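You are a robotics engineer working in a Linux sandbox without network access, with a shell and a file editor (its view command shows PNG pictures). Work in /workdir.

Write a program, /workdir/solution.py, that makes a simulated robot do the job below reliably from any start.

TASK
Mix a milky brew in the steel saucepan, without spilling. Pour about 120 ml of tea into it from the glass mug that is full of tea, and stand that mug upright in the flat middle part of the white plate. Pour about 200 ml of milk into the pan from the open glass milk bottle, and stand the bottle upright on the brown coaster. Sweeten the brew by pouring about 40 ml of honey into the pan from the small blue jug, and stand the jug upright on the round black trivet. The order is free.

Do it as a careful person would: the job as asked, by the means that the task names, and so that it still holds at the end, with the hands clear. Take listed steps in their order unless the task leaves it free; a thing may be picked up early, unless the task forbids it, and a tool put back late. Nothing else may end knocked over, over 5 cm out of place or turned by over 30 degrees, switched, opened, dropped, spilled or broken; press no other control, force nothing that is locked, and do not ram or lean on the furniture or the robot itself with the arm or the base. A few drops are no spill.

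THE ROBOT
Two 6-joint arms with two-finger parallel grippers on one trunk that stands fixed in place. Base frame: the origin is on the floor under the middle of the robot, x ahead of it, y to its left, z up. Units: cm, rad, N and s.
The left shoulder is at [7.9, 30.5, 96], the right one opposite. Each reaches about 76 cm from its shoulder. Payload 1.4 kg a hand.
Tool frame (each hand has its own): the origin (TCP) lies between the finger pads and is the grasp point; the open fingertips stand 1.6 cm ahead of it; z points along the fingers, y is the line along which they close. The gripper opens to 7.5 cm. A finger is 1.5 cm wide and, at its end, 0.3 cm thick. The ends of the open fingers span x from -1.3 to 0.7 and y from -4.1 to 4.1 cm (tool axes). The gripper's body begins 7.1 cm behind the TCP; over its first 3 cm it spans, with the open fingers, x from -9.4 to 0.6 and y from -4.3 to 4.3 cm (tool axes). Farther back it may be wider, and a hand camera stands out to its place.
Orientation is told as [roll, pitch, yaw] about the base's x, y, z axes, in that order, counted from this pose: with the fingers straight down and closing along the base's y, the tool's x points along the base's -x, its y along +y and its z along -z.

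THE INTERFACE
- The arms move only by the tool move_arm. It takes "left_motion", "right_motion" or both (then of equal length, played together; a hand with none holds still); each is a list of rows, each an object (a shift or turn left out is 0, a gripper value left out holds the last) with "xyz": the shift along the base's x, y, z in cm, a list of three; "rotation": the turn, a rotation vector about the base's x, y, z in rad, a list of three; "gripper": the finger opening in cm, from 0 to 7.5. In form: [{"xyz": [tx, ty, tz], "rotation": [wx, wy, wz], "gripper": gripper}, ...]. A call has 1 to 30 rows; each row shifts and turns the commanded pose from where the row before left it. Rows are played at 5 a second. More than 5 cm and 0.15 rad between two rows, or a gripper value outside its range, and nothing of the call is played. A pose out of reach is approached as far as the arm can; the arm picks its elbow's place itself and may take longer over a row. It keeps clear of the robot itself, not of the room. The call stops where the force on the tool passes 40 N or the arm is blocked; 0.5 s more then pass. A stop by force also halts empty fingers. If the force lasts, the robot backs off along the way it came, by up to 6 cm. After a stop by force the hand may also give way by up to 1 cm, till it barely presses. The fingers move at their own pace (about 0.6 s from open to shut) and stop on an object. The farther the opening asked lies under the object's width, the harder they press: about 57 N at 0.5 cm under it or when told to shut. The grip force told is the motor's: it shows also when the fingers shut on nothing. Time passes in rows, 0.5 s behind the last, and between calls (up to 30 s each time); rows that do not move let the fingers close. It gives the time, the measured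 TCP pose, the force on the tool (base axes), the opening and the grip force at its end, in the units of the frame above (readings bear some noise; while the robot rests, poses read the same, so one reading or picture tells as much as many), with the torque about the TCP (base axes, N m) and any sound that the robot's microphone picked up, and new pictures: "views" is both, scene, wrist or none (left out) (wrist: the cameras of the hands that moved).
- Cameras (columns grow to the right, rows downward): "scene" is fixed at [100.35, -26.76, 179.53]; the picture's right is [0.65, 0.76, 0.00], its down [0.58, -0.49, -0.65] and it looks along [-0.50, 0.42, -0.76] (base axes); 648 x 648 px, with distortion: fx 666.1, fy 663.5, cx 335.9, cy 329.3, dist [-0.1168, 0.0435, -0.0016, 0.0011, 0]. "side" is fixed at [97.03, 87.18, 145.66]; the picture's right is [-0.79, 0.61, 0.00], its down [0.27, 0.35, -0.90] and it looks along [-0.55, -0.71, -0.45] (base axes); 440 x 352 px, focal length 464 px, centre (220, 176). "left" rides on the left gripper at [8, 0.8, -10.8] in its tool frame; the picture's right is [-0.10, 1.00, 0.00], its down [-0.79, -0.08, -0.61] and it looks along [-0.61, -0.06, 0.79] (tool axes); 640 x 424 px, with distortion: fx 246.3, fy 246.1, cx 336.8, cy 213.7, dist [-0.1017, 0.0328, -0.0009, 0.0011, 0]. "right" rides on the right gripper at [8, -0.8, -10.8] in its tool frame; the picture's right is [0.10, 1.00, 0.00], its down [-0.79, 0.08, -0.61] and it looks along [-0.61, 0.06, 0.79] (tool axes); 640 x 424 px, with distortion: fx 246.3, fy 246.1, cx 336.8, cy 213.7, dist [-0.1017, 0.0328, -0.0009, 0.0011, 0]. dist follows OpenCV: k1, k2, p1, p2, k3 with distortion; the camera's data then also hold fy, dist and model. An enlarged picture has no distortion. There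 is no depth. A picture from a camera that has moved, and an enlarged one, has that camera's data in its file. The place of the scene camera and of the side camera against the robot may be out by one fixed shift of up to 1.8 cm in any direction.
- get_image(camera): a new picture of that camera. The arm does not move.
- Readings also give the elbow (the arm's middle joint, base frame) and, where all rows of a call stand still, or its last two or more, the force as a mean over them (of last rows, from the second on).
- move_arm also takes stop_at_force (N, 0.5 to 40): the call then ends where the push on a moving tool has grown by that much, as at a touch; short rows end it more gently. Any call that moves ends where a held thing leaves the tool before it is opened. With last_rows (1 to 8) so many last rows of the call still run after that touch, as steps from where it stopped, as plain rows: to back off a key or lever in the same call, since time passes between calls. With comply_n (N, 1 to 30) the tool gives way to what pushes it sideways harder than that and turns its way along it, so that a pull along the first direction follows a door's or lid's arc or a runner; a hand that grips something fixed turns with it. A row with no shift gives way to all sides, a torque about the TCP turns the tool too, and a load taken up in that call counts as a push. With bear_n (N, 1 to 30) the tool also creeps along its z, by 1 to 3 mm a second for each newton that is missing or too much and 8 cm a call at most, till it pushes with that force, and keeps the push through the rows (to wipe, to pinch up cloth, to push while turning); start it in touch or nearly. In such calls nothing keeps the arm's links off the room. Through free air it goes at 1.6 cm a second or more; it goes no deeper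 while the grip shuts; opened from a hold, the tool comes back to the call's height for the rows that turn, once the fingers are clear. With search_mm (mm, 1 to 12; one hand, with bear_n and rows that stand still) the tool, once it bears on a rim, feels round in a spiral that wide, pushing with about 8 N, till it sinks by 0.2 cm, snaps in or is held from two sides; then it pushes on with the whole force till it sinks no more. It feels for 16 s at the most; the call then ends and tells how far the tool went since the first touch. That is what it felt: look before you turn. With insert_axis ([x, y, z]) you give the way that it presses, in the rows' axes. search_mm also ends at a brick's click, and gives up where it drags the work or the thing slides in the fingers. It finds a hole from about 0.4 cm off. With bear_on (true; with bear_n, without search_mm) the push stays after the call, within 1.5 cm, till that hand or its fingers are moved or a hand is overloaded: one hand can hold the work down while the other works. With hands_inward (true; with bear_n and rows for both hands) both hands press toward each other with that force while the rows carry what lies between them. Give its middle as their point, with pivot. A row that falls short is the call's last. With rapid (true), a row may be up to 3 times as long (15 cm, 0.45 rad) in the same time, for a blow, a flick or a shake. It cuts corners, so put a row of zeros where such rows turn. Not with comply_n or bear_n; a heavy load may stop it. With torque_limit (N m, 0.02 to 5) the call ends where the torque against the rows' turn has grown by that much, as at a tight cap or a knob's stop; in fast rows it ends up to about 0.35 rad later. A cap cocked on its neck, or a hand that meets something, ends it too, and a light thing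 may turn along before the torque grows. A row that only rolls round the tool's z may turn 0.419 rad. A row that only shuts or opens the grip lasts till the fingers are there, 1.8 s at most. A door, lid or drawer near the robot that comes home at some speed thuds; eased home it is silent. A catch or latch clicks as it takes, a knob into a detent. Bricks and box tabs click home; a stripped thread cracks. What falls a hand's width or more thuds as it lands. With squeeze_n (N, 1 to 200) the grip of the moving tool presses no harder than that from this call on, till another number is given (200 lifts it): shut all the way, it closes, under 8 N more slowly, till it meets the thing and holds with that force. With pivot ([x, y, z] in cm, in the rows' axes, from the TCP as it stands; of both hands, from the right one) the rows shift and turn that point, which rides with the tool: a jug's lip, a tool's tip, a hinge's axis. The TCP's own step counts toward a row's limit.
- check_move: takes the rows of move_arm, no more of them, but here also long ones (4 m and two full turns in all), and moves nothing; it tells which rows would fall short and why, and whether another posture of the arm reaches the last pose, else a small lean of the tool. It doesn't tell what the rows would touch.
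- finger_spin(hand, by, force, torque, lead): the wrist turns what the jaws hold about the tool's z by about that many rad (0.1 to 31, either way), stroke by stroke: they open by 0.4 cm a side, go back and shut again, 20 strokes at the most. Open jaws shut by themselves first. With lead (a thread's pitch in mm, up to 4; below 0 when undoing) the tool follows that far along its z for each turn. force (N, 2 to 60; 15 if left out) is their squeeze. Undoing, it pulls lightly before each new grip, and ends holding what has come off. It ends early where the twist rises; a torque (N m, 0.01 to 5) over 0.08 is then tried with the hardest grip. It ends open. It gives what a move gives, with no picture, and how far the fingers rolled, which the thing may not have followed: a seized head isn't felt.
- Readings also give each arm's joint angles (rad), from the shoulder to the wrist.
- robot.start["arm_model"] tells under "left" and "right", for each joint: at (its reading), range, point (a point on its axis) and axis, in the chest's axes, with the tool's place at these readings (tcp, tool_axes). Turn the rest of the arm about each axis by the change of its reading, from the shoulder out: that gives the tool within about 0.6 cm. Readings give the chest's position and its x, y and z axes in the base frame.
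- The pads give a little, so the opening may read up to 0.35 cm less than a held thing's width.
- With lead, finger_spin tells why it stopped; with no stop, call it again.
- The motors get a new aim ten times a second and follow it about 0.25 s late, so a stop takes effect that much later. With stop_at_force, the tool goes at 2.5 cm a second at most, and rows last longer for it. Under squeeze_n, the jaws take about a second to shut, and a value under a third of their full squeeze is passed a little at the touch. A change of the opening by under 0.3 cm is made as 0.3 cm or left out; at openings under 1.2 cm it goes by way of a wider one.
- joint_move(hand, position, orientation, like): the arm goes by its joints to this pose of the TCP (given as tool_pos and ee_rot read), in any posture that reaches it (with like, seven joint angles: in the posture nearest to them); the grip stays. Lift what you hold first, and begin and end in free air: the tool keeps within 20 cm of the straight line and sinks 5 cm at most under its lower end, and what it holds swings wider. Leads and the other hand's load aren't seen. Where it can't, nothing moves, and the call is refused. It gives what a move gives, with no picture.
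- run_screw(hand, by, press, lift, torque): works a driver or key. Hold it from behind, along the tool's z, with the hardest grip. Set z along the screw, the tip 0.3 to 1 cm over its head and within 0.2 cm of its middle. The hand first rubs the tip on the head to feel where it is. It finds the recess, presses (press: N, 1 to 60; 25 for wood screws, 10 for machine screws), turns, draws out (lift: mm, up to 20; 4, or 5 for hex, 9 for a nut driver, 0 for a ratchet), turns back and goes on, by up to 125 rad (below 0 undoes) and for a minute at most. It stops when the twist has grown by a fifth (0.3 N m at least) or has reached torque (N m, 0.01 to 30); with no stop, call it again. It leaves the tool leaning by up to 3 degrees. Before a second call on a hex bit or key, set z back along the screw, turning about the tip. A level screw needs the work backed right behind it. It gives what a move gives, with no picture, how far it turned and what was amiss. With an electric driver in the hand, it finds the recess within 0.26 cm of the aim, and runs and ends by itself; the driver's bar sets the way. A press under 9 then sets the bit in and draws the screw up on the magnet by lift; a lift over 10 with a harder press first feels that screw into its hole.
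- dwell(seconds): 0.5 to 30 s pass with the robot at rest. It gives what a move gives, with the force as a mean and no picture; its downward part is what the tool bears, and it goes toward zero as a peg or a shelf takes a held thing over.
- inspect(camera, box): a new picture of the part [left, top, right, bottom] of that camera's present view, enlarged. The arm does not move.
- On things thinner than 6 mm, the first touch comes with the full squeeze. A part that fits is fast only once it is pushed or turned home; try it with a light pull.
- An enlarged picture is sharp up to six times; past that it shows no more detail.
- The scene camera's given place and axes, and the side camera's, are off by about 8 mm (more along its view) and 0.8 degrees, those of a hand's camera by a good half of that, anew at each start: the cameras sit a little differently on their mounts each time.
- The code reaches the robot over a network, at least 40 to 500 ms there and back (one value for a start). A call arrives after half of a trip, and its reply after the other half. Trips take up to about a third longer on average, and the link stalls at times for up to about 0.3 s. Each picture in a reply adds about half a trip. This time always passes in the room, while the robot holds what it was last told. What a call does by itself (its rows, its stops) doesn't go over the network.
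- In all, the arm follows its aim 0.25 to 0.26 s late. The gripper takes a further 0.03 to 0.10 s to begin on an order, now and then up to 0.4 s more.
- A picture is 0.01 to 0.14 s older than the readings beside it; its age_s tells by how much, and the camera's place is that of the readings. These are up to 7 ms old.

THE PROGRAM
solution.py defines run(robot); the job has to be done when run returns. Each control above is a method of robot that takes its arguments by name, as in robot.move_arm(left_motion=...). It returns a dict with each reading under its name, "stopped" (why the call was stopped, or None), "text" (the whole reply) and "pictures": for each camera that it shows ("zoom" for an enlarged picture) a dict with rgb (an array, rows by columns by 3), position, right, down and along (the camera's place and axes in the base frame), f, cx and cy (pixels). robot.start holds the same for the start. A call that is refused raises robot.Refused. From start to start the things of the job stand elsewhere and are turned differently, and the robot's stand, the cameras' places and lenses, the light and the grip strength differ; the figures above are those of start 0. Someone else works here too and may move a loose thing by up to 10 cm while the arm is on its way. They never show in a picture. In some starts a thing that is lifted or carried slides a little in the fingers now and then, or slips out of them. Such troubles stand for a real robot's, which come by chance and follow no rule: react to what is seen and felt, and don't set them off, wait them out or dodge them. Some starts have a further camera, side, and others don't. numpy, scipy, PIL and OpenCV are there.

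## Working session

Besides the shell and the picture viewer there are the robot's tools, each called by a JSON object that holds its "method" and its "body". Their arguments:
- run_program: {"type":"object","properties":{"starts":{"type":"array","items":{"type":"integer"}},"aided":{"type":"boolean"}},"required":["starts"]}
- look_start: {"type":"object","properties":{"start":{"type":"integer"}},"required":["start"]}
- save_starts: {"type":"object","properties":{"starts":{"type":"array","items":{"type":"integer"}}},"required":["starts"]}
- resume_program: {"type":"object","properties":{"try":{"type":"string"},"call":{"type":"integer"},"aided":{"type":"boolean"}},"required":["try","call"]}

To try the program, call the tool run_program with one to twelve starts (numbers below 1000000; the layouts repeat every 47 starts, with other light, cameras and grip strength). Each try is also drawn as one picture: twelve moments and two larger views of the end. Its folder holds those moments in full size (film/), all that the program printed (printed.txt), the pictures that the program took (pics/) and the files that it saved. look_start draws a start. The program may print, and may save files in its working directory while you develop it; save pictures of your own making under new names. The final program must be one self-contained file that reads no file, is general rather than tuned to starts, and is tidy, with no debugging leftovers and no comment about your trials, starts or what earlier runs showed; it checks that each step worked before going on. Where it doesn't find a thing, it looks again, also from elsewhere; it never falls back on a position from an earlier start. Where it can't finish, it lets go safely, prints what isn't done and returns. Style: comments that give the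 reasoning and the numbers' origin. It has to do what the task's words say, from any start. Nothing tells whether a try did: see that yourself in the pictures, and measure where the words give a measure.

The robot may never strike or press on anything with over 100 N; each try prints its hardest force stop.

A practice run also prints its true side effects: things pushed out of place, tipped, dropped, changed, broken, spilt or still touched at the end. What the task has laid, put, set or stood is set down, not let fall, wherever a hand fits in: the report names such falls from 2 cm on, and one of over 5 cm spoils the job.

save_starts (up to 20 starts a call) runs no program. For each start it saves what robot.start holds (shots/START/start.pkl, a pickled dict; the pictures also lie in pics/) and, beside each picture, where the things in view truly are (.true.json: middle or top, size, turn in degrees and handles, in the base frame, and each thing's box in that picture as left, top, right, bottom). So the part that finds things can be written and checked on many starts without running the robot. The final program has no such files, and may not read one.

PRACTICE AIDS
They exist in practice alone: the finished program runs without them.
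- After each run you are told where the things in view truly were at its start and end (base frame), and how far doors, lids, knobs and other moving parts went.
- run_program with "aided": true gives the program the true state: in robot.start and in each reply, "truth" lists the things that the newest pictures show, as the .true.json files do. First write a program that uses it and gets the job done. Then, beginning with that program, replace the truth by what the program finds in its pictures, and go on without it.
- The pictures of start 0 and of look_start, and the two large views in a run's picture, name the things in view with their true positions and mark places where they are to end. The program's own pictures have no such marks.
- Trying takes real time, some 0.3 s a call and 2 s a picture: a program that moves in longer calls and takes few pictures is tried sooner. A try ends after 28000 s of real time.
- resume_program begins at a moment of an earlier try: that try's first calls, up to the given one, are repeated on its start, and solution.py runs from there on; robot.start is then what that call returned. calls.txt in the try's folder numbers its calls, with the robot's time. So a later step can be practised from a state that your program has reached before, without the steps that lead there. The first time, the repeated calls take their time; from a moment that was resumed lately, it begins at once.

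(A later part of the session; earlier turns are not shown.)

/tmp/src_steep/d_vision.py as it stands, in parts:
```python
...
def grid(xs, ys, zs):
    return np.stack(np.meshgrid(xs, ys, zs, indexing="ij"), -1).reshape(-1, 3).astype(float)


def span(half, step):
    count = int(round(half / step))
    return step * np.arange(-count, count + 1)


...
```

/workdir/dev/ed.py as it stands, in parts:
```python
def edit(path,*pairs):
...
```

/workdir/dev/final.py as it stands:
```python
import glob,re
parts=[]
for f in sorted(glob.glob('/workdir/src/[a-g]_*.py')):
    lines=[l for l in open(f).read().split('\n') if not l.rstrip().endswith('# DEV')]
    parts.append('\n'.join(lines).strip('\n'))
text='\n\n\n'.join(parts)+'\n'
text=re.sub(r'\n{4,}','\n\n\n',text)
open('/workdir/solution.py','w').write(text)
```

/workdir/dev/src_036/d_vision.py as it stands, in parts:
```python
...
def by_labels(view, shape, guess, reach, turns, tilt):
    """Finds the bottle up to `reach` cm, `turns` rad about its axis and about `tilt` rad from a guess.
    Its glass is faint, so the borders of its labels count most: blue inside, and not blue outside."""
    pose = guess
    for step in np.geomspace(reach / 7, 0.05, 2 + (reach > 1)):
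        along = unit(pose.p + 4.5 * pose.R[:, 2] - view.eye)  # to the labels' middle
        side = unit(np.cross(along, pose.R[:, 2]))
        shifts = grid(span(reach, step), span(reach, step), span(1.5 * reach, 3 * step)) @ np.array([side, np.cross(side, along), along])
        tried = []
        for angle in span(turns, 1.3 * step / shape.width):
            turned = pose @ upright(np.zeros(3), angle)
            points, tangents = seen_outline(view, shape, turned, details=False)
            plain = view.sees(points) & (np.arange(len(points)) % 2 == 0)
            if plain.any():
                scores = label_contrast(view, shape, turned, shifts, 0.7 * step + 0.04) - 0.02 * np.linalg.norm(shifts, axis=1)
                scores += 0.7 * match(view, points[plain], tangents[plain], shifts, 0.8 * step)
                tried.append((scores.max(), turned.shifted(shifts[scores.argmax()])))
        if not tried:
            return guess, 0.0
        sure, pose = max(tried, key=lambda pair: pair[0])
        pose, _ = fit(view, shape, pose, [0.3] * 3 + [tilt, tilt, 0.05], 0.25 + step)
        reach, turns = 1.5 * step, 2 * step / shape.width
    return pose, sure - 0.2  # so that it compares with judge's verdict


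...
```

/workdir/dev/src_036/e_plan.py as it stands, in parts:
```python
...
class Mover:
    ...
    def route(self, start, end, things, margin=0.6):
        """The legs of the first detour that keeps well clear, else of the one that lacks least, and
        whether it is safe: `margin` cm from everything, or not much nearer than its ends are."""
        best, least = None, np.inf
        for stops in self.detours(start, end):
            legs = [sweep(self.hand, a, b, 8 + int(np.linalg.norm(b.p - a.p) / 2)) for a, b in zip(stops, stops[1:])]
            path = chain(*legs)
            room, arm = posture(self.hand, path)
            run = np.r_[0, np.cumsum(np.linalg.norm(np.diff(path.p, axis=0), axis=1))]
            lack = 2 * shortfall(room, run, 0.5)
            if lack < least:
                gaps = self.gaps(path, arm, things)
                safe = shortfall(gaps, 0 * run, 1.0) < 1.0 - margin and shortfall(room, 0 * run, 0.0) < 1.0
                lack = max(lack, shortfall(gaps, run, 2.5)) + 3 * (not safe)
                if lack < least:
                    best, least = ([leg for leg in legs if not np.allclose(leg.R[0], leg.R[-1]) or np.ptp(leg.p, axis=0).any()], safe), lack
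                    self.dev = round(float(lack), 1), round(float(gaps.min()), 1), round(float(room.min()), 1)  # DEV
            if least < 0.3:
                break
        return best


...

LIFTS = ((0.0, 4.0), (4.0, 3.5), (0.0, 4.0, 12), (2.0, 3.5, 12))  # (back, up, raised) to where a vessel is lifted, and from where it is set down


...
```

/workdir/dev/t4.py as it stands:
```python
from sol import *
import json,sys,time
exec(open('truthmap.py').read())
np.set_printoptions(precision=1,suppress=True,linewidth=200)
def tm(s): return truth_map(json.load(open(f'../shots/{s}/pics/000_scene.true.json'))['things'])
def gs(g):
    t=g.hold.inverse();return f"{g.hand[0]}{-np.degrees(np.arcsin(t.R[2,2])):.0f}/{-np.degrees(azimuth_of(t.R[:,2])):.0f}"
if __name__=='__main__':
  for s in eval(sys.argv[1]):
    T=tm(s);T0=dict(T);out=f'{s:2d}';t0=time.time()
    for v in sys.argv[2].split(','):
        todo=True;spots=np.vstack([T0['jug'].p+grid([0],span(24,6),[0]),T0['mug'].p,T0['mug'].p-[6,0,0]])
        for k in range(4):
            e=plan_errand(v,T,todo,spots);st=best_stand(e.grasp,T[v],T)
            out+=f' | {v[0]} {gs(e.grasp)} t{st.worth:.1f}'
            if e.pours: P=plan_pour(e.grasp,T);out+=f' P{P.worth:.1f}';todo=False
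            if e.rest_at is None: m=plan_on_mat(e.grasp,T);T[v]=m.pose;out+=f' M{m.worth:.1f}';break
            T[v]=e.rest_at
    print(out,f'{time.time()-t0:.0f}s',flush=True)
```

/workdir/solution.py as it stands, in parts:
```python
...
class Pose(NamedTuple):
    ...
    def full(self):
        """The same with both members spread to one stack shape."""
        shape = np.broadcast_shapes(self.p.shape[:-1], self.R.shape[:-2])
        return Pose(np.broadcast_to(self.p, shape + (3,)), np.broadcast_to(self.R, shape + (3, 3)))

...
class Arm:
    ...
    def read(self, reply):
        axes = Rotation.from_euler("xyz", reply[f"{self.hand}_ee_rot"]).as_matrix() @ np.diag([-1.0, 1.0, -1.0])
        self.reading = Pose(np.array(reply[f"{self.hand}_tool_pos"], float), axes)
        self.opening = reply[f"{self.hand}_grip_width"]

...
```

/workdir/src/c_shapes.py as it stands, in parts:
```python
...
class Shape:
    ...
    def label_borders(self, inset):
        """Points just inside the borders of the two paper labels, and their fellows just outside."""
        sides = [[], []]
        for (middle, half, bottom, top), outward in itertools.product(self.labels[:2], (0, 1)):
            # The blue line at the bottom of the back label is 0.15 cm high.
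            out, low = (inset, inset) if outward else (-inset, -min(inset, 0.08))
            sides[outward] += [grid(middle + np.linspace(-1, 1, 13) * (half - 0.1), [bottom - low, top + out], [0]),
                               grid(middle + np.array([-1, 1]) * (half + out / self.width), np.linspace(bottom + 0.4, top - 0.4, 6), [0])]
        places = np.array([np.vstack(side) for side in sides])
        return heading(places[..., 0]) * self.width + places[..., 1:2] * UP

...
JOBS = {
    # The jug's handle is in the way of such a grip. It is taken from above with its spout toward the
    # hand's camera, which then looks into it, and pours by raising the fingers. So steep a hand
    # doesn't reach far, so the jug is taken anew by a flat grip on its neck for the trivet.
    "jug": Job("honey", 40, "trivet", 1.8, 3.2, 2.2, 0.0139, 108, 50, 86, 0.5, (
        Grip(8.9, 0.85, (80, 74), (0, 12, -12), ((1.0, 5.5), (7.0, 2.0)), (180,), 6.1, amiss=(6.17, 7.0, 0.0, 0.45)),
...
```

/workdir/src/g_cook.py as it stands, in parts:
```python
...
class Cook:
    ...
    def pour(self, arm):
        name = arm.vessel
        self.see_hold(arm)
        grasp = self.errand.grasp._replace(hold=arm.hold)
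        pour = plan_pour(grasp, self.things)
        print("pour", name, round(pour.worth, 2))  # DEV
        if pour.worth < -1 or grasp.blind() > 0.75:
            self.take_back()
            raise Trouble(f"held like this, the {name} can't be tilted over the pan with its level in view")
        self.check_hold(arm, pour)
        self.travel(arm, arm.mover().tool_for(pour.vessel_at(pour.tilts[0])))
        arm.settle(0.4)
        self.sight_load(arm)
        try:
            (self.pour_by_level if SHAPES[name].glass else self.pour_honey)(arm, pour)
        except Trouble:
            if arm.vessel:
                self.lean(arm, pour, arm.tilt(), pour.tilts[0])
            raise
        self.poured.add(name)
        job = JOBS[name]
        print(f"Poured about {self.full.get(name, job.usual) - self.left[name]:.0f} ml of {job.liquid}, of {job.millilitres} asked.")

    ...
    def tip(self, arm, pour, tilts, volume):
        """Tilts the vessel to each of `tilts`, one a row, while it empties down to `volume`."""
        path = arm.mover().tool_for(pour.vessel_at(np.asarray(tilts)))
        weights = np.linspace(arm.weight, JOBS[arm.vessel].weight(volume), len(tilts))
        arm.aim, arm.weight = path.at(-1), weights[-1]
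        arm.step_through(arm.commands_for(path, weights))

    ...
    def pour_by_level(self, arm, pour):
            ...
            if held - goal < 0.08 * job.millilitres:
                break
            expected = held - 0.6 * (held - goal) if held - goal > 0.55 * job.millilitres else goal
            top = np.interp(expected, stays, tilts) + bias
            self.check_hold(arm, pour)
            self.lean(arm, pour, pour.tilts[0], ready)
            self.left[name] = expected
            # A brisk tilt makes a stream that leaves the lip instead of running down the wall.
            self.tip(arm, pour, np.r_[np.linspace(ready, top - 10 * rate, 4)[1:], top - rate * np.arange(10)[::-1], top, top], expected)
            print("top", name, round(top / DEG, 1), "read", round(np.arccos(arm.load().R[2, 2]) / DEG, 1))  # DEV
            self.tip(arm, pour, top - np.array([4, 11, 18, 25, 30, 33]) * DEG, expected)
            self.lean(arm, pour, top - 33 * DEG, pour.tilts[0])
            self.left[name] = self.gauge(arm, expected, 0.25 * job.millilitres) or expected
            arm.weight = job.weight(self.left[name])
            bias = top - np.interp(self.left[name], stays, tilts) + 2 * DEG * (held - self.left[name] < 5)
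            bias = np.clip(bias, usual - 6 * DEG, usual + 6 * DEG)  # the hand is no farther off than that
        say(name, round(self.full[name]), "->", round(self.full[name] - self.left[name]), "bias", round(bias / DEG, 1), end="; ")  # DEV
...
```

```bash
cd /workdir/dev; PYTHONPATH=. python3 - <<'EOF'
from ed import edit
edit('c_shapes.py',
('''                               grid(middle + np.array([-1, 1]) * (half + out / self.width), np.linspace(bottom + 0.4, top - 0.4, 6), [0])]''',
'''                               grid(middle + np.array([-1, 1]) * (half + out / self.width),
                                    np.linspace(bottom + 0.4, top - 0.4, 6), [0])]'''))
edit('d_vision.py',
('''        shifts = grid(span(reach, step), span(reach, step), span(1.5 * reach, 3 * step)) @ np.array([side, np.cross(side, along), along])''',
'''        shifts = grid(span(reach, step), span(reach, step), span(1.5 * reach, 3 * step))
        shifts = shifts @ np.array([side, np.cross(side, along), along])'''))
edit('e_plan.py',
('''                    best, least = ([leg for leg in legs if not np.allclose(leg.R[0], leg.R[-1]) or np.ptp(leg.p, axis=0).any()], safe), lack''',
'''                    legs = [leg for leg in legs if not np.allclose(leg.R[0], leg.R[-1]) or np.ptp(leg.p, axis=0).any()]
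                    best, least = (legs, safe), lack'''),
('''LIFTS = ((0.0, 4.0), (4.0, 3.5), (0.0, 4.0, 12), (2.0, 3.5, 12))  # (back, up, raised) to where a vessel is lifted, and from where it is set down''',
'''# (back, up, raised) to where a vessel is lifted, and from where it is set down
LIFTS = ((0.0, 4.0), (4.0, 3.5), (0.0, 4.0, 12), (2.0, 3.5, 12))'''))
edit('g_cook.py',
('''        job = JOBS[name]
        print(f"Poured about {self.full.get(name, job.usual) - self.left[name]:.0f} ml of {job.liquid}, of {job.millilitres} asked.")''',
'''        amount = self.full.get(name, JOBS[name].usual) - self.left[name]
        print(f"Poured about {amount:.0f} ml of {JOBS[name].liquid}, of {JOBS[name].millilitres} asked.")'''),
('''            self.tip(arm, pour, np.r_[np.linspace(ready, top - 10 * rate, 4)[1:], top - rate * np.arange(10)[::-1], top, top], expected)''',
'''            brisk = np.r_[np.linspace(ready, top - 10 * rate, 4)[1:], top - rate * np.arange(10)[::-1], top, top]
            self.tip(arm, pour, brisk, expected)'''))
EOF
python3 final.py; cd ..; python3 -c "import ast;ast.parse(open('solution.py').read())"; awk 'length>130' solution.py | wc -l; cp solution.py dev/final_037.py; md5sum solution.py
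```

```text
0
a729b0046a2dcda9618b4257ea492a7d  solution.py
```

{"method": "run_program", "body": {"starts": [222,225,229,230,300,305,310,315,320,325]}}

```text
start 222: the program ran to its end; ended at 439 s after 330 calls; force stops 0; side effects: none; picture: runs/037_start222/film.png
truly, at the start (base frame, cm): glass mug middle [51.1, 5.9, 96.1], turned -135.0 degrees; steel saucepan middle [57.0, 16.0, 96.2], turned -90.0 degrees; white plate top [43.4, -19.6, 90.8], turned 5.0 degrees; glass milk bottle middle [63.5, 43.4, 99.4], turned -170.0 degrees; coaster top [47.9, 44.3, 90.6], turned 1.0 degrees; milk jug middle [40.7, 27.3, 95.0], turned -85.0 degrees; trivet top [70.0, 2.0, 91.8], turned -90.0 degrees; teaspoon middle [45.0, -40.0, 90.7], turned 0.0 degrees; white plate middle [43.4, -19.6, 91.0], turned 5.0 degrees; coaster middle [47.9, 44.3, 90.3], turned 1.0 degrees; tea cupboard drawer middle [59.2, -37.5, 77.9], slid to 0.0 (shut 0.0, open 47.5); tea strainer middle [66.5, -25.0, 92.4], turned 82.0 degrees; ginger slice middle [68.2, -53.7, 91.7], turned -43.0 degrees
truly, at the end (base frame, cm): glass mug middle [42.6, -19.3, 96.9], turned 150.0 degrees; steel saucepan middle [57.0, 16.0, 96.2], turned -90.0 degrees; white plate top [43.4, -19.6, 90.8], turned 5.0 degrees; glass milk bottle middle [63.5, 43.4, 99.4], turned -170.0 degrees; coaster top [47.9, 44.3, 90.6], turned 1.0 degrees; milk jug middle [70.3, 1.2, 96.8], turned 61.0 degrees; trivet top [70.0, 2.0, 91.8], turned -90.0 degrees; teaspoon middle [45.0, -40.0, 90.7], turned 0.0 degrees; coaster middle [47.9, 44.3, 90.3], turned 1.0 degrees; white plate middle [43.4, -19.6, 91.0], turned 5.0 degrees
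truly, parts that move: tea cupboard drawer slides from 0 (shut) to 475 (open) mm: 0 at the start, 0 to 0 on the way, 0 at the end; top drawer unit drawer slides from 0 (shut) to 475 (open) mm: 0 at the start, 0 to 0 on the way, 0 at the end; second drawer unit drawer slides from 0 (shut) to 475 (open) mm: 0 at the start, 0 to 0 on the way, 0 at the end
Poured about 39 ml of honey, of 40 asked.
Poured about 120 ml of tea, of 120 asked.
Not done: pouring 200 ml of milk from the bottle.
Not done: standing the bottle on the coaster.

start 225: the program ran to its end; ended at 756 s after 446 calls; force stops 0; side effects: none; picture: runs/037_start225/film.png
truly, at the start (base frame, cm): glass mug middle [51.1, -4.1, 96.1], turned -135.0 degrees; steel saucepan middle [57.0, 6.0, 96.2], turned -90.0 degrees; white plate top [44.0, -29.5, 90.8], turned -94.0 degrees; glass milk bottle middle [53.8, 44.2, 99.4], turned -117.0 degrees; coaster top [40.5, 30.3, 90.6], turned -179.0 degrees; milk jug middle [42.1, 11.0, 95.0], turned -86.0 degrees; trivet top [70.0, -8.0, 91.8], turned -90.0 degrees; coaster middle [40.5, 30.3, 90.3], turned -179.0 degrees; teaspoon middle [45.0, -50.0, 90.7], turned 0.0 degrees; white plate middle [44.0, -29.5, 91.0], turned -94.0 degrees; top drawer unit drawer middle [59.1, 15.0, 77.9], slid to 0.0 (shut 0.0, open 47.5); tea cupboard drawer middle [59.2, -47.5, 77.9], slid to 0.0 (shut 0.0, open 47.5)
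truly, at the end (base frame, cm): glass mug middle [42.8, -30.2, 96.9], turned -155.0 degrees; steel saucepan middle [57.1, 6.0, 96.2], turned -90.0 degrees; white plate top [44.0, -29.5, 90.8], turned -94.0 degrees; glass milk bottle middle [40.5, 30.3, 100.0], turned 142.0 degrees; coaster top [40.7, 30.3, 90.6], turned -179.0 degrees; milk jug middle [71.8, -7.5, 96.8], turned 15.0 degrees; trivet top [70.0, -8.0, 91.8], turned -90.0 degrees; coaster middle [40.7, 30.3, 90.3], turned -179.0 degrees; teaspoon middle [45.0, -50.0, 90.7], turned 0.0 degrees; white plate middle [44.0, -29.5, 91.0], turned -94.0 degrees
truly, parts that move: top drawer unit drawer slides from 0 (shut) to 475 (open) mm: 0 at the start, 0 to 0 on the way, 0 at the end; tea cupboard drawer slides from 0 (shut) to 475 (open) mm: 0 at the start, 0 to 0 on the way, 0 at the end; second drawer unit drawer slides from 0 (shut) to 475 (open) mm: 0 at the start, 0 to 0 on the way, 0 at the end; cooktop plus key slides from 0 (shut) to 2 (open) mm: -0 at the start, -0 to -0 on the way, -0 at the end; cooktop minus key slides from 0 (shut) to 2 (open) mm: -0 at the start, -0 to -0 on the way, -0 at the end
Poured about 41 ml of honey, of 40 asked.
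Poured about 115 ml of tea, of 120 asked.
Poured about 198 ml of milk, of 200 asked.

start 229: the program ran to its end; ended at 790 s after 454 calls; force stops 0; side effects: none; picture: runs/037_start229/film.png
truly, at the start (base frame, cm): glass mug middle [51.1, 0.9, 96.1], turned -135.0 degrees; steel saucepan middle [57.0, 11.0, 96.2], turned -90.0 degrees; white plate top [49.0, -16.0, 90.8], turned -90.0 degrees; glass milk bottle middle [46.6, 40.5, 99.4], turned -88.0 degrees; coaster top [45.6, 52.0, 90.6], turned -67.0 degrees; milk jug middle [41.4, 10.3, 95.0], turned -110.0 degrees; trivet top [77.4, 0.8, 91.8], turned 88.0 degrees; teaspoon middle [45.0, -45.0, 90.7], turned 0.0 degrees; white plate middle [49.0, -16.0, 91.0], turned -90.0 degrees; coaster middle [45.6, 52.0, 90.3], turned -67.0 degrees; top drawer unit drawer middle [59.1, 20.0, 77.9], slid to 0.0 (shut 0.0, open 47.5); tea cupboard drawer middle [59.2, -42.5, 77.9], slid to 0.0 (shut 0.0, open 47.5); tea strainer middle [66.5, -30.0, 92.4], turned 82.0 degrees; second drawer unit drawer middle [59.1, 20.0, 63.5], slid to 0.0 (shut 0.0, open 47.5)
truly, at the end (base frame, cm): glass mug middle [49.2, -18.0, 96.9], turned -93.0 degrees; steel saucepan middle [57.7, 10.9, 96.2], turned -87.0 degrees; white plate top [49.0, -16.0, 90.8], turned -90.0 degrees; glass milk bottle middle [46.3, 52.1, 100.0], turned -139.0 degrees; coaster top [45.7, 52.1, 90.6], turned -67.0 degrees; milk jug middle [76.9, -0.2, 96.8], turned 22.0 degrees; trivet top [77.4, 0.8, 91.8], turned 89.0 degrees; coaster middle [45.7, 52.1, 90.3], turned -67.0 degrees; teaspoon middle [45.0, -45.0, 90.7], turned 0.0 degrees
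truly, parts that move: top drawer unit drawer slides from 0 (shut) to 475 (open) mm: 0 at the start, 0 to 0 on the way, 0 at the end; tea cupboard drawer slides from 0 (shut) to 475 (open) mm: 0 at the start, 0 to 0 on the way, 0 at the end; second drawer unit drawer slides from 0 (shut) to 475 (open) mm: 0 at the start, 0 to 0 on the way, 0 at the end; cooktop plus key slides from 0 (shut) to 2 (open) mm: -0 at the start, -0 to -0 on the way, -0 at the end; cooktop minus key slides from 0 (shut) to 2 (open) mm: -0 at the start, -0 to -0 on the way, -0 at the end; cooktop power key slides from 0 (shut) to 2 (open) mm: -0 at the start, -0 to -0 on the way, -0 at the end; pan cupboard drawer slides from 0 (shut) to 475 (open) mm: 0 at the start, 0 to 0 on the way, 0 at the end
Poured about 40 ml of honey, of 40 asked.
Poured about 117 ml of tea, of 120 asked.
Poured about 201 ml of milk, of 200 asked.

start 230: the program ran to its end; ended at 583 s after 339 calls; force stops 0; side effects: none; picture: runs/037_start230/film.png
truly, at the start (base frame, cm): glass mug middle [51.1, -14.1, 96.1], turned -135.0 degrees; steel saucepan middle [57.0, -4.0, 96.2], turned -90.0 degrees; white plate top [49.0, -31.0, 90.8], turned -90.0 degrees; glass milk bottle middle [55.4, 37.4, 99.4], turned -30.0 degrees; coaster top [41.4, 29.8, 90.6], turned 84.0 degrees; milk jug middle [41.5, 4.5, 95.0], turned -84.0 degrees; trivet top [70.0, -18.0, 91.8], turned -90.0 degrees; coaster middle [41.4, 29.8, 90.3], turned 84.0 degrees; white plate middle [49.0, -31.0, 91.0], turned -90.0 degrees; teaspoon middle [45.0, -60.0, 90.7], turned 0.0 degrees; tea strainer middle [66.5, -45.0, 92.4], turned 82.0 degrees; top drawer unit drawer middle [59.1, 5.0, 77.9], slid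 to 0.0 (shut 0.0, open 47.5); tea cupboard drawer middle [59.2, -57.5, 77.9], slid to 0.0 (shut 0.0, open 47.5); trivet middle [70.0, -18.0, 90.9], turned -90.0 degrees; cooktop plus key middle [67.8, 47.6, 95.8], slid to -0.0 (shut 0.0, open 0.2); cooktop minus key middle [67.8, 52.7, 95.8], slid to -0.0 (shut 0.0, open 0.2)
truly, at the end (base frame, cm): glass mug middle [47.9, -30.8, 96.9], turned -166.0 degrees; steel saucepan middle [57.1, -4.0, 96.2], turned -90.0 degrees; white plate top [49.0, -31.0, 90.8], turned -90.0 degrees; glass milk bottle middle [42.1, 30.0, 100.0], turned -31.0 degrees; coaster top [41.7, 29.8, 90.6], turned 84.0 degrees; milk jug middle [71.8, -16.9, 96.8], turned 13.0 degrees; trivet top [70.0, -18.0, 91.8], turned -90.0 degrees; coaster middle [41.7, 29.8, 90.3], turned 84.0 degrees; teaspoon middle [45.0, -60.0, 90.7], turned 0.0 degrees; white plate middle [49.0, -31.0, 91.0], turned -90.0 degrees
truly, parts that move: top drawer unit drawer slides from 0 (shut) to 475 (open) mm: 0 at the start, 0 to 0 on the way, 0 at the end; tea cupboard drawer slides from 0 (shut) to 475 (open) mm: 0 at the start, 0 to 0 on the way, 0 at the end; cooktop plus key slides from 0 (shut) to 2 (open) mm: -0 at the start, -0 to -0 on the way, -0 at the end; cooktop minus key slides from 0 (shut) to 2 (open) mm: -0 at the start, -0 to -0 on the way, -0 at the end; second drawer unit drawer slides from 0 (shut) to 475 (open) mm: 0 at the start, 0 to 0 on the way, 0 at the end; cooktop power key slides from 0 (shut) to 2 (open) mm: -0 at the start, -0 to -0 on the way, -0 at the end
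Poured about 41 ml of honey, of 40 asked.
Poured about 116 ml of tea, of 120 asked.
Poured about 196 ml of milk, of 200 asked.

start 300: the program ran to its end; ended at 811 s after 477 calls; force stops 0; side effects: none; picture: runs/037_start300/film.png
truly, at the start (base frame, cm): glass mug middle [56.1, 0.9, 96.1], turned -135.0 degrees; steel saucepan middle [62.0, 11.0, 96.2], turned -90.0 degrees; white plate top [50.7, -23.0, 90.8], turned 98.0 degrees; glass milk bottle middle [59.9, 39.3, 99.4], turned 17.0 degrees; coaster top [46.3, 48.9, 90.6], turned -105.0 degrees; milk jug middle [45.2, 17.8, 95.0], turned -103.0 degrees; trivet top [75.0, -3.0, 91.8], turned -90.0 degrees; white plate middle [50.7, -23.0, 91.0], turned 98.0 degrees; coaster middle [46.3, 48.9, 90.3], turned -105.0 degrees; teaspoon middle [50.0, -45.0, 90.7], turned 0.0 degrees; top drawer unit drawer middle [64.1, 20.0, 77.9], slid to 0.0 (shut 0.0, open 47.5); tea cupboard drawer middle [64.2, -42.5, 77.9], slid to 0.0 (shut 0.0, open 47.5); tea strainer middle [71.5, -30.0, 92.4], turned 82.0 degrees; second drawer unit drawer middle [64.1, 20.0, 63.5], slid to 0.0 (shut 0.0, open 47.5)
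truly, at the end (base frame, cm): glass mug middle [49.9, -22.7, 96.9], turned 154.0 degrees; steel saucepan middle [62.0, 11.0, 96.2], turned -90.0 degrees; white plate top [50.7, -23.0, 90.8], turned 98.0 degrees; glass milk bottle middle [46.5, 49.1, 100.0], turned 22.0 degrees; coaster top [46.4, 49.0, 90.6], turned -106.0 degrees; milk jug middle [75.0, -2.9, 96.8], turned -2.0 degrees; trivet top [75.0, -3.0, 91.8], turned -90.0 degrees; coaster middle [46.4, 49.0, 90.3], turned -106.0 degrees; teaspoon middle [50.0, -45.0, 90.7], turned 0.0 degrees
truly, parts that move: top drawer unit drawer slides from 0 (shut) to 475 (open) mm: 0 at the start, 0 to 0 on the way, 0 at the end; tea cupboard drawer slides from 0 (shut) to 475 (open) mm: 0 at the start, 0 to 0 on the way, 0 at the end; second drawer unit drawer slides from 0 (shut) to 475 (open) mm: 0 at the start, 0 to 0 on the way, 0 at the end; cooktop plus key slides from 0 (shut) to 2 (open) mm: -0 at the start, -0 to -0 on the way, -0 at the end; cooktop minus key slides from 0 (shut) to 2 (open) mm: -0 at the start, -0 to -0 on the way, -0 at the end; cooktop power key slides from 0 (shut) to 2 (open) mm: -0 at the start, -0 to -0 on the way, -0 at the end; pan cupboard drawer slides from 0 (shut) to 475 (open) mm: 0 at the start, 0 to 0 on the way, 0 at the end
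Trouble: stopped in row 4 (left hand): the arm was blocked; the commanded pose is now the measured one.
Poured about 40 ml of honey, of 40 asked.
Poured about 118 ml of tea, of 120 asked.
Trouble: stopped in row 5 (left hand): the arm was blocked; the commanded pose is now the measured one.
Poured about 249 ml of milk, of 200 asked.

start 305: the program ran to its end; ended at 589 s after 410 calls; force stops 0; side effects: none; picture: runs/037_start305/film.png
truly, at the start (base frame, cm): glass mug middle [51.1, -14.1, 96.1], turned -135.0 degrees; steel saucepan middle [57.0, -4.0, 96.2], turned -90.0 degrees; white plate top [49.0, -31.0, 90.8], turned -90.0 degrees; glass milk bottle middle [54.2, 26.9, 99.4], turned -137.0 degrees; coaster top [39.3, 35.6, 90.6], turned -178.0 degrees; milk jug middle [41.4, -4.7, 95.0], turned -110.0 degrees; trivet top [70.0, -18.0, 91.8], turned -90.0 degrees; coaster middle [39.3, 35.6, 90.3], turned -178.0 degrees; white plate middle [49.0, -31.0, 91.0], turned -90.0 degrees; teaspoon middle [45.0, -60.0, 90.7], turned 0.0 degrees; top drawer unit drawer middle [59.1, 5.0, 77.9], slid to 0.0 (shut 0.0, open 47.5); tea strainer middle [66.5, -45.0, 92.4], turned 82.0 degrees; trivet middle [70.0, -18.0, 90.9], turned -90.0 degrees; tea cupboard drawer middle [59.2, -57.5, 77.9], slid to 0.0 (shut 0.0, open 47.5); second drawer unit drawer middle [59.1, 5.0, 63.5], slid to 0.0 (shut 0.0, open 47.5); cooktop plus key middle [67.8, 47.6, 95.8], slid to -0.0 (shut 0.0, open 0.2)
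truly, at the end (base frame, cm): glass mug middle [48.2, -31.2, 96.9], turned -157.0 degrees; steel saucepan middle [57.2, -4.1, 96.2], turned -89.0 degrees; white plate top [49.0, -31.0, 90.8], turned -90.0 degrees; glass milk bottle middle [40.2, 35.6, 100.0], turned -180.0 degrees; coaster top [39.8, 35.6, 90.6], turned -178.0 degrees; milk jug middle [72.0, -18.2, 96.8], turned 9.0 degrees; trivet top [70.0, -18.0, 91.8], turned -90.0 degrees; coaster middle [39.8, 35.6, 90.3], turned -178.0 degrees; teaspoon middle [45.0, -60.0, 90.7], turned 0.0 degrees; white plate middle [49.0, -31.0, 91.0], turned -90.0 degrees
truly, parts that move: top drawer unit drawer slides from 0 (shut) to 475 (open) mm: 0 at the start, 0 to 0 on the way, 0 at the end; tea cupboard drawer slides from 0 (shut) to 475 (open) mm: 0 at the start, 0 to 0 on the way, 0 at the end; second drawer unit drawer slides from 0 (shut) to 475 (open) mm: 0 at the start, 0 to 0 on the way, 0 at the end; cooktop plus key slides from 0 (shut) to 2 (open) mm: -0 at the start, -0 to -0 on the way, -0 at the end; cooktop minus key slides from 0 (shut) to 2 (open) mm: -0 at the start, -0 to -0 on the way, -0 at the end; cooktop power key slides from 0 (shut) to 2 (open) mm: -0 at the start, -0 to -0 on the way, -0 at the end; pan cupboard drawer slides from 0 (shut) to 475 (open) mm: 0 at the start, 0 to 0 on the way, 0 at the end
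Poured about 39 ml of honey, of 40 asked.
Poured about 120 ml of tea, of 120 asked.
Poured about 192 ml of milk, of 200 asked.

start 310: the program ran to its end; ended at 486 s after 330 calls; force stops 0; side effects: none; picture: runs/037_start310/film.png
truly, at the start (base frame, cm): glass mug middle [46.1, -29.1, 96.1], turned -135.0 degrees; steel saucepan middle [52.0, -19.0, 96.2], turned -90.0 degrees; white plate top [44.0, -46.0, 90.8], turned -90.0 degrees; glass milk bottle middle [41.0, 22.5, 99.4], turned -61.0 degrees; coaster top [43.1, 8.9, 90.6], turned -117.0 degrees; milk jug middle [35.2, -17.3, 95.0], turned -2.0 degrees; trivet top [65.0, -33.0, 91.8], turned -90.0 degrees; white plate middle [44.0, -46.0, 91.0], turned -90.0 degrees; coaster middle [43.1, 8.9, 90.3], turned -117.0 degrees; cooktop plus key middle [62.8, 32.6, 95.8], slid to -0.0 (shut 0.0, open 0.2); cooktop minus key middle [62.8, 37.7, 95.8], slid to -0.0 (shut 0.0, open 0.2); teaspoon middle [40.0, -75.0, 90.7], turned 0.0 degrees; tea strainer middle [61.5, -60.0, 92.4], turned 82.0 degrees; cooktop power key middle [62.8, 51.1, 95.8], slid to -0.0 (shut 0.0, open 0.2); pan cupboard drawer middle [54.2, 52.5, 77.9], slid to 0.0 (shut 0.0, open 47.5)
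truly, at the end (base frame, cm): glass mug middle [43.0, -45.6, 96.9], turned 179.0 degrees; steel saucepan middle [52.1, -19.0, 96.2], turned -89.0 degrees; white plate top [44.0, -46.0, 90.8], turned -90.0 degrees; glass milk bottle middle [43.2, 8.6, 100.0], turned -153.0 degrees; coaster top [43.3, 9.0, 90.6], turned -117.0 degrees; milk jug middle [67.1, -32.2, 96.8], turned 8.0 degrees; trivet top [65.0, -33.0, 91.8], turned -90.0 degrees; white plate middle [44.0, -46.0, 91.0], turned -90.0 degrees
truly, parts that move: cooktop plus key slides from 0 (shut) to 2 (open) mm: -0 at the start, -0 to -0 on the way, -0 at the end; cooktop minus key slides from 0 (shut) to 2 (open) mm: -0 at the start, -0 to -0 on the way, -0 at the end; cooktop power key slides from 0 (shut) to 2 (open) mm: -0 at the start, -0 to -0 on the way, -0 at the end; pan cupboard drawer slides from 0 (shut) to 475 (open) mm: 0 at the start, 0 to 0 on the way, 0 at the end; top drawer unit drawer slides from 0 (shut) to 475 (open) mm: 0 at the start, 0 to 0 on the way, 0 at the end; second drawer unit drawer slides from 0 (shut) to 475 (open) mm: 0 at the start, 0 to 0 on the way, 0 at the end
Poured about 42 ml of honey, of 40 asked.
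Poured about 120 ml of tea, of 120 asked.
Poured about 198 ml of milk, of 200 asked.

start 315: the program ran to its end; ended at 750 s after 380 calls; force stops 0; side effects: none; picture: runs/037_start315/film.png
truly, at the start (base frame, cm): glass mug middle [51.1, 10.9, 96.1], turned -135.0 degrees; steel saucepan middle [57.0, 21.0, 96.2], turned -90.0 degrees; white plate top [45.4, -13.4, 90.8], turned 103.0 degrees; glass milk bottle middle [56.7, 56.5, 99.4], turned -25.0 degrees; coaster top [41.0, 62.5, 90.6], turned 31.0 degrees; milk jug middle [40.1, 27.9, 95.0], turned -116.0 degrees; trivet top [70.0, 7.0, 91.8], turned -90.0 degrees; teaspoon middle [45.0, -35.0, 90.7], turned 0.0 degrees; white plate middle [45.4, -13.4, 91.0], turned 103.0 degrees; coaster middle [41.0, 62.5, 90.3], turned 31.0 degrees; tea cupboard drawer middle [59.2, -32.5, 77.9], slid to 0.0 (shut 0.0, open 47.5); tea strainer middle [66.5, -20.0, 92.4], turned 82.0 degrees; ginger slice middle [69.8, -44.2, 91.7], turned -90.0 degrees; ginger slice middle [68.2, -48.7, 91.7], turned -43.0 degrees
truly, at the end (base frame, cm): glass mug middle [44.0, -12.4, 96.9], turned 137.0 degrees; steel saucepan middle [57.0, 21.0, 96.2], turned -90.0 degrees; white plate top [45.4, -13.4, 90.8], turned 103.0 degrees; glass milk bottle middle [41.4, 62.5, 100.0], turned -2.0 degrees; coaster top [41.4, 62.5, 90.6], turned 31.0 degrees; milk jug middle [69.2, 5.1, 96.8], turned 51.0 degrees; trivet top [70.0, 7.0, 91.8], turned -90.0 degrees; coaster middle [41.4, 62.5, 90.3], turned 31.0 degrees; teaspoon middle [45.0, -35.0, 90.7], turned 0.0 degrees
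truly, parts that move: tea cupboard drawer slides from 0 (shut) to 475 (open) mm: 0 at the start, 0 to 0 on the way, 0 at the end; top drawer unit drawer slides from 0 (shut) to 475 (open) mm: 0 at the start, 0 to 0 on the way, 0 at the end; second drawer unit drawer slides from 0 (shut) to 475 (open) mm: 0 at the start, 0 to 0 on the way, 0 at the end; cooktop plus key slides from 0 (shut) to 2 (open) mm: -0 at the start, -0 to -0 on the way, -0 at the end; cooktop minus key slides from 0 (shut) to 2 (open) mm: -0 at the start, -0 to -0 on the way, -0 at the end; cooktop power key slides from 0 (shut) to 2 (open) mm: -0 at the start, -0 to -0 on the way, -0 at the end
Poured about 44 ml of honey, of 40 asked.
Poured about 119 ml of tea, of 120 asked.
Trouble: the mug has slid in the fingers.
Poured about 201 ml of milk, of 200 asked.

start 320: the program ran to its end; ended at 710 s after 455 calls; force stops 0; side effects: none; picture: runs/037_start320/film.png
truly, at the start (base frame, cm): glass mug middle [51.1, -4.1, 96.1], turned -135.0 degrees; steel saucepan middle [57.0, 6.0, 96.2], turned -90.0 degrees; white plate top [47.9, -32.6, 90.8], turned 100.0 degrees; glass milk bottle middle [55.0, 43.7, 99.4], turned 54.0 degrees; coaster top [40.3, 47.9, 90.6], turned -80.0 degrees; milk jug middle [39.5, 20.2, 95.0], turned 93.0 degrees; trivet top [70.0, -8.0, 91.8], turned -90.0 degrees; coaster middle [40.3, 47.9, 90.3], turned -80.0 degrees; white plate middle [47.9, -32.6, 91.0], turned 100.0 degrees; teaspoon middle [45.0, -50.0, 90.7], turned 0.0 degrees; tea cupboard drawer middle [59.2, -47.5, 77.9], slid to 0.0 (shut 0.0, open 47.5); tea strainer middle [66.5, -35.0, 92.4], turned 82.0 degrees; top drawer unit drawer middle [59.1, 15.0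, 77.9], slid to 0.0 (shut 0.0, open 47.5); cooktop plus key middle [67.8, 57.6, 95.8], slid to -0.0 (shut 0.0, open 0.2)
truly, at the end (base frame, cm): glass mug middle [47.0, -33.4, 96.9], turned -155.0 degrees; steel saucepan middle [57.1, 6.0, 96.2], turned -90.0 degrees; white plate top [47.9, -32.6, 90.8], turned 100.0 degrees; glass milk bottle middle [40.6, 48.1, 100.0], turned 5.0 degrees; coaster top [40.6, 48.1, 90.6], turned -80.0 degrees; milk jug middle [72.1, -8.0, 96.8], turned 13.0 degrees; trivet top [70.0, -8.0, 91.8], turned -90.0 degrees; coaster middle [40.6, 48.1, 90.3], turned -80.0 degrees; teaspoon middle [45.0, -50.0, 90.7], turned 0.0 degrees; white plate middle [47.9, -32.6, 91.0], turned 100.0 degrees
truly, parts that move: tea cupboard drawer slides from 0 (shut) to 475 (open) mm: 0 at the start, 0 to 0 on the way, 0 at the end; top drawer unit drawer slides from 0 (shut) to 475 (open) mm: 0 at the start, 0 to 0 on the way, 0 at the end; cooktop plus key slides from 0 (shut) to 2 (open) mm: -0 at the start, -0 to -0 on the way, -0 at the end; second drawer unit drawer slides from 0 (shut) to 475 (open) mm: 0 at the start, 0 to 0 on the way, 0 at the end; cooktop minus key slides from 0 (shut) to 2 (open) mm: -0 at the start, -0 to -0 on the way, -0 at the end; cooktop power key slides from 0 (shut) to 2 (open) mm: -0 at the start, -0 to -0 on the way, -0 at the end
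Poured about 41 ml of honey, of 40 asked.
Poured about 115 ml of tea, of 120 asked.
Poured about 207 ml of milk, of 200 asked.

start 325: the program ran to its end; ended at 780 s after 453 calls; force stops 0; side effects: none; picture: runs/037_start325/film.png
truly, at the start (base frame, cm): glass mug middle [51.1, 10.9, 96.1], turned -135.0 degrees; steel saucepan middle [57.0, 21.0, 96.2], turned -90.0 degrees; white plate top [44.5, -15.4, 90.8], turned -72.0 degrees; glass milk bottle middle [54.4, 50.2, 99.4], turned 9.0 degrees; coaster top [40.2, 53.9, 90.6], turned -66.0 degrees; milk jug middle [39.5, 27.3, 95.0], turned 78.0 degrees; trivet top [70.0, 7.0, 91.8], turned -90.0 degrees; teaspoon middle [45.0, -35.0, 90.7], turned 0.0 degrees; coaster middle [40.2, 53.9, 90.3], turned -66.0 degrees; white plate middle [44.5, -15.4, 91.0], turned -72.0 degrees; tea cupboard drawer middle [59.2, -32.5, 77.9], slid to 0.0 (shut 0.0, open 47.5); top drawer unit drawer middle [59.1, 30.0, 77.9], slid to 0.0 (shut 0.0, open 47.5); tea strainer middle [66.5, -20.0, 92.4], turned 82.0 degrees; second drawer unit drawer middle [59.1, 30.0, 63.5], slid to 0.0 (shut 0.0, open 47.5); ginger slice middle [69.8, -44.2, 91.7], turned -90.0 degrees; ginger slice middle [68.2, -48.7, 91.7], turned -43.0 degrees
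truly, at the end (base frame, cm): glass mug middle [43.8, -14.6, 96.9], turned 137.0 degrees; steel saucepan middle [57.0, 21.0, 96.2], turned -90.0 degrees; white plate top [44.5, -15.4, 90.8], turned -73.0 degrees; glass milk bottle middle [40.7, 54.4, 100.0], turned 109.0 degrees; coaster top [40.4, 54.0, 90.6], turned -66.0 degrees; milk jug middle [69.5, 6.5, 96.8], turned 61.0 degrees; trivet top [70.0, 7.0, 91.8], turned -90.0 degrees; coaster middle [40.4, 54.0, 90.3], turned -66.0 degrees; teaspoon middle [45.0, -35.0, 90.7], turned 0.0 degrees
truly, parts that move: tea cupboard drawer slides from 0 (shut) to 475 (open) mm: 0 at the start, 0 to 0 on the way, 0 at the end; top drawer unit drawer slides from 0 (shut) to 475 (open) mm: 0 at the start, 0 to 0 on the way, 0 at the end; second drawer unit drawer slides from 0 (shut) to 475 (open) mm: 0 at the start, 0 to 0 on the way, 0 at the end; cooktop plus key slides from 0 (shut) to 2 (open) mm: -0 at the start, -0 to -0 on the way, -0 at the end
Poured about 39 ml of honey, of 40 asked.
Poured about 118 ml of tea, of 120 asked.
Trouble: the bottle has slid too far in the fingers, and is to be taken anew.
Poured about 197 ml of milk, of 200 asked.
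```

```bash
cd /workdir/dev; export OMP_NUM_THREADS=1 OPENBLAS_NUM_THREADS=1; cd ../src; cat [a-g]_*.py > ../dev/sol.py; cd ../dev; cat t22.py; timeout 200 python3 t22.py "[34]"; ls ../runs/037_start222 ../runs/037_start222/pics | head -20; ls ../runs/037_start222/pics | wc -l; tail -5 ../runs/037_start222/calls.txt | cut -c1-250
```

```text
from sol import *
from t4 import tm as truth
import sys,time,builtins
np.set_printoptions(precision=1,suppress=True,linewidth=200)
import sol
sol.print=lambda *a,**k:None
def rt(m,a,b,T):
    legs,safe=m.route(a,b,T);return m.dev
def sim(s):
    C=Cook.__new__(Cook);C.things=T=dict(truth(s));C.first_places=dict(T);C.poured=set();C.failures=[];out=[];t0=time.time();worst=9
    for _ in range(10):
        C.eyes=type("E",(),dict(missing=lambda s:[]))();e=C.choose()
        if e is None: break
        g=e.grasp;n=g.vessel;h=g.hand;m=g.mover();st=best_stand(g,T[n],T,[JOBS[n].mat]);goal=m.tool_for(st.pose)
        rooms=[rt(Mover(h),lookout(h),slides(goal,st.way).at(0),T)]
        at=slides(goal,st.lift).at(0);del T[n]
        if e.pours:
            P=plan_pour(g,T);to=m.tool_for(P.vessel_at(P.tilts[0]));rooms.append(rt(m,at,to,T));at=to;C.poured.add(n)
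        st=plan_on_mat(g,T) if e.rest_at is None else best_stand(g,e.rest_at,T);goal=m.tool_for(st.pose)
        rooms.append(rt(m,at,slides(goal,st.lift).at(0),T));T[n]=st.pose
        rooms.append(rt(Mover(h),slides(goal,st.way).at(0),lookout(h),T))
        out.append(f"{n[0]}{h[0].upper()}{'p' if e.pours else ''}{'' if e.rest_at is None else '>'} {e.tightest():.1f}"+''.join(f' {i}{r}' for i,r in enumerate(rooms) if r[0]>0.6))
    print(s,' | '.join(out),C.unfinished() or '',f'{time.time()-t0:.0f}s',flush=True)
for s in eval(sys.argv[1]): sim(s)
../runs/037_start222:
calls.txt
film
film.png
pics
printed.txt
solution.py

../runs/037_start222/pics:
000_left.json
000_left.png
000_right.json
000_right.png
000_scene.json
000_scene.png
000_side.json
000_side.png
007_scene.json
007_scene.png
008_zoom.json
336
326 434.2 s move_arm
327 438.4 s move_arm
328 438.5 s inspect
329 438.7 s get_image
330 439.0 s inspectTraceback (most recent call last):
  File "/workdir/dev/t22.py", line 24, in <module>
    for s in eval(sys.argv[1]): sim(s)
                                ~~~^^^
  File "/workdir/dev/t22.py", line 12, in sim
    C.eyes=type("E",(),dict(missing=lambda s:[]))();e=C.choose()
                                                      ~~~~~~~~^^
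  File "/workdir/dev/sol.py", line 2165, in choose
    names = [name for name in self.unfinished() if not {name, "pan", JOBS[name].mat} & set(self.eyes.missing())]
                              ~~~~~~~~~~~~~~~^^
  File "/workdir/dev/sol.py", line 2150, in unfinished
    return [name for name in JOBS if name not in self.poured or not self.on_mat(name)]
                                                                    ~~~~~~~~~~~^^^^^^
  File "/workdir/dev/sol.py", line 2146, in on_mat
    return (name in self.things and job.mat in self.things and name not in self.eyes.missed
                                                                           ^^^^^^^^^^^^^^^^
AttributeError: 'E' object has no attribute 'missed'
```

View /workdir/runs/037_start222/film.png

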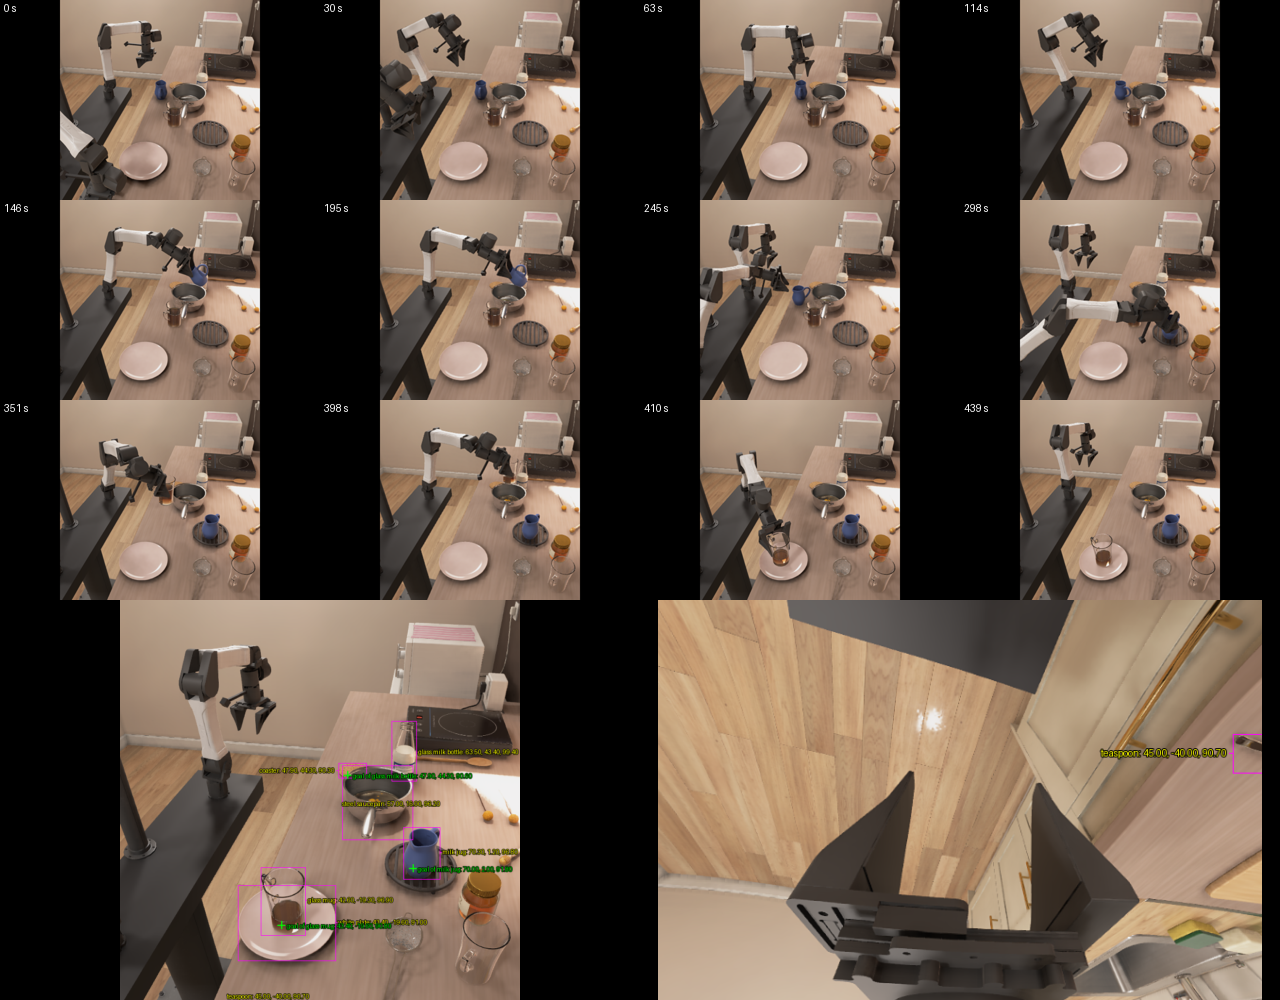

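```bash
cd /workdir/runs/037_start300; grep -n "blocked" calls.txt | cut -c1-250; sed -n 375,477p calls.txt | cut -c1-170
```

```text
375 623.2 s inspect
376 625.7 s move_arm
377 626.0 s get_image
378 627.9 s move_arm
379 628.2 s get_image
380 630.2 s move_arm
381 631.8 s move_arm
382 632.1 s get_image
383 632.7 s inspect
384 633.2 s inspect
385 635.0 s move_arm
386 638.1 s move_arm
387 639.7 s move_arm
388 641.3 s move_arm
389 642.9 s move_arm
390 644.5 s move_arm
391 647.2 s move_arm
392 649.3 s move_arm
393 651.0 s move_arm
394 654.2 s move_arm
395 659.8 s move_arm
396 664.2 s move_arm
397 664.5 s inspect
398 665.0 s get_image
399 672.7 s move_arm
400 676.2 s move_arm
401 676.5 s get_image
402 677.0 s get_image
403 678.7 s move_arm
404 679.1 s get_image
405 679.7 s inspect
406 682.4 s move_arm
407 682.8 s inspect
408 685.5 s move_arm
409 685.8 s inspect
410 688.4 s move_arm
411 689.9 s move_arm
412 691.5 s move_arm
413 691.8 s inspect
414 693.7 s move_arm
415 694.0 s inspect
416 696.1 s move_arm
417 697.7 s move_arm
418 699.3 s move_arm
419 700.8 s move_arm
420 702.4 s move_arm
421 702.7 s inspect
422 704.8 s move_arm
423 706.4 s move_arm
424 707.9 s move_arm
425 709.5 s move_arm
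426 711.1 s move_arm
427 711.3 s inspect
428 713.2 s move_arm
429 715.0 s move_arm
430 715.2 s get_image
431 718.8 s move_arm
432 722.1 s move_arm
433 722.4 s get_image
434 723.0 s get_image
435 726.5 s move_arm
436 726.8 s get_image
437 733.0 s move_arm
438 733.3 s get_image
439 733.8 s inspect
440 735.3 s get_image
441 738.1 s move_arm
442 738.3 s get_image
443 739.3 s inspect
444 740.5 s inspect
445 743.7 s move_arm
446 745.4 s dwell
447 745.7 s get_image
448 750.1 s move_arm
449 751.9 s move_arm
450 755.7 s move_arm
451 757.7 s move_arm
452 761.7 s move_arm
453 763.9 s move_arm
454 766.1 s move_arm
455 768.1 s move_arm
456 769.9 s dwell
457 770.2 s get_image
458 770.9 s get_image
459 775.6 s move_arm
460 779.5 s move_arm
461 779.8 s get_image
462 780.3 s inspect
463 783.2 s move_arm
464 783.5 s get_image
465 784.4 s inspect
466 785.5 s inspect
467 788.0 s move_arm
468 790.6 s move_arm
469 793.4 s move_arm
470 795.0 s move_arm
471 796.8 s move_arm
472 801.1 s move_arm
473 804.4 s move_arm
474 808.8 s move_arm
475 809.1 s inspect
476 810.3 s get_image
477 810.8 s inspect
```

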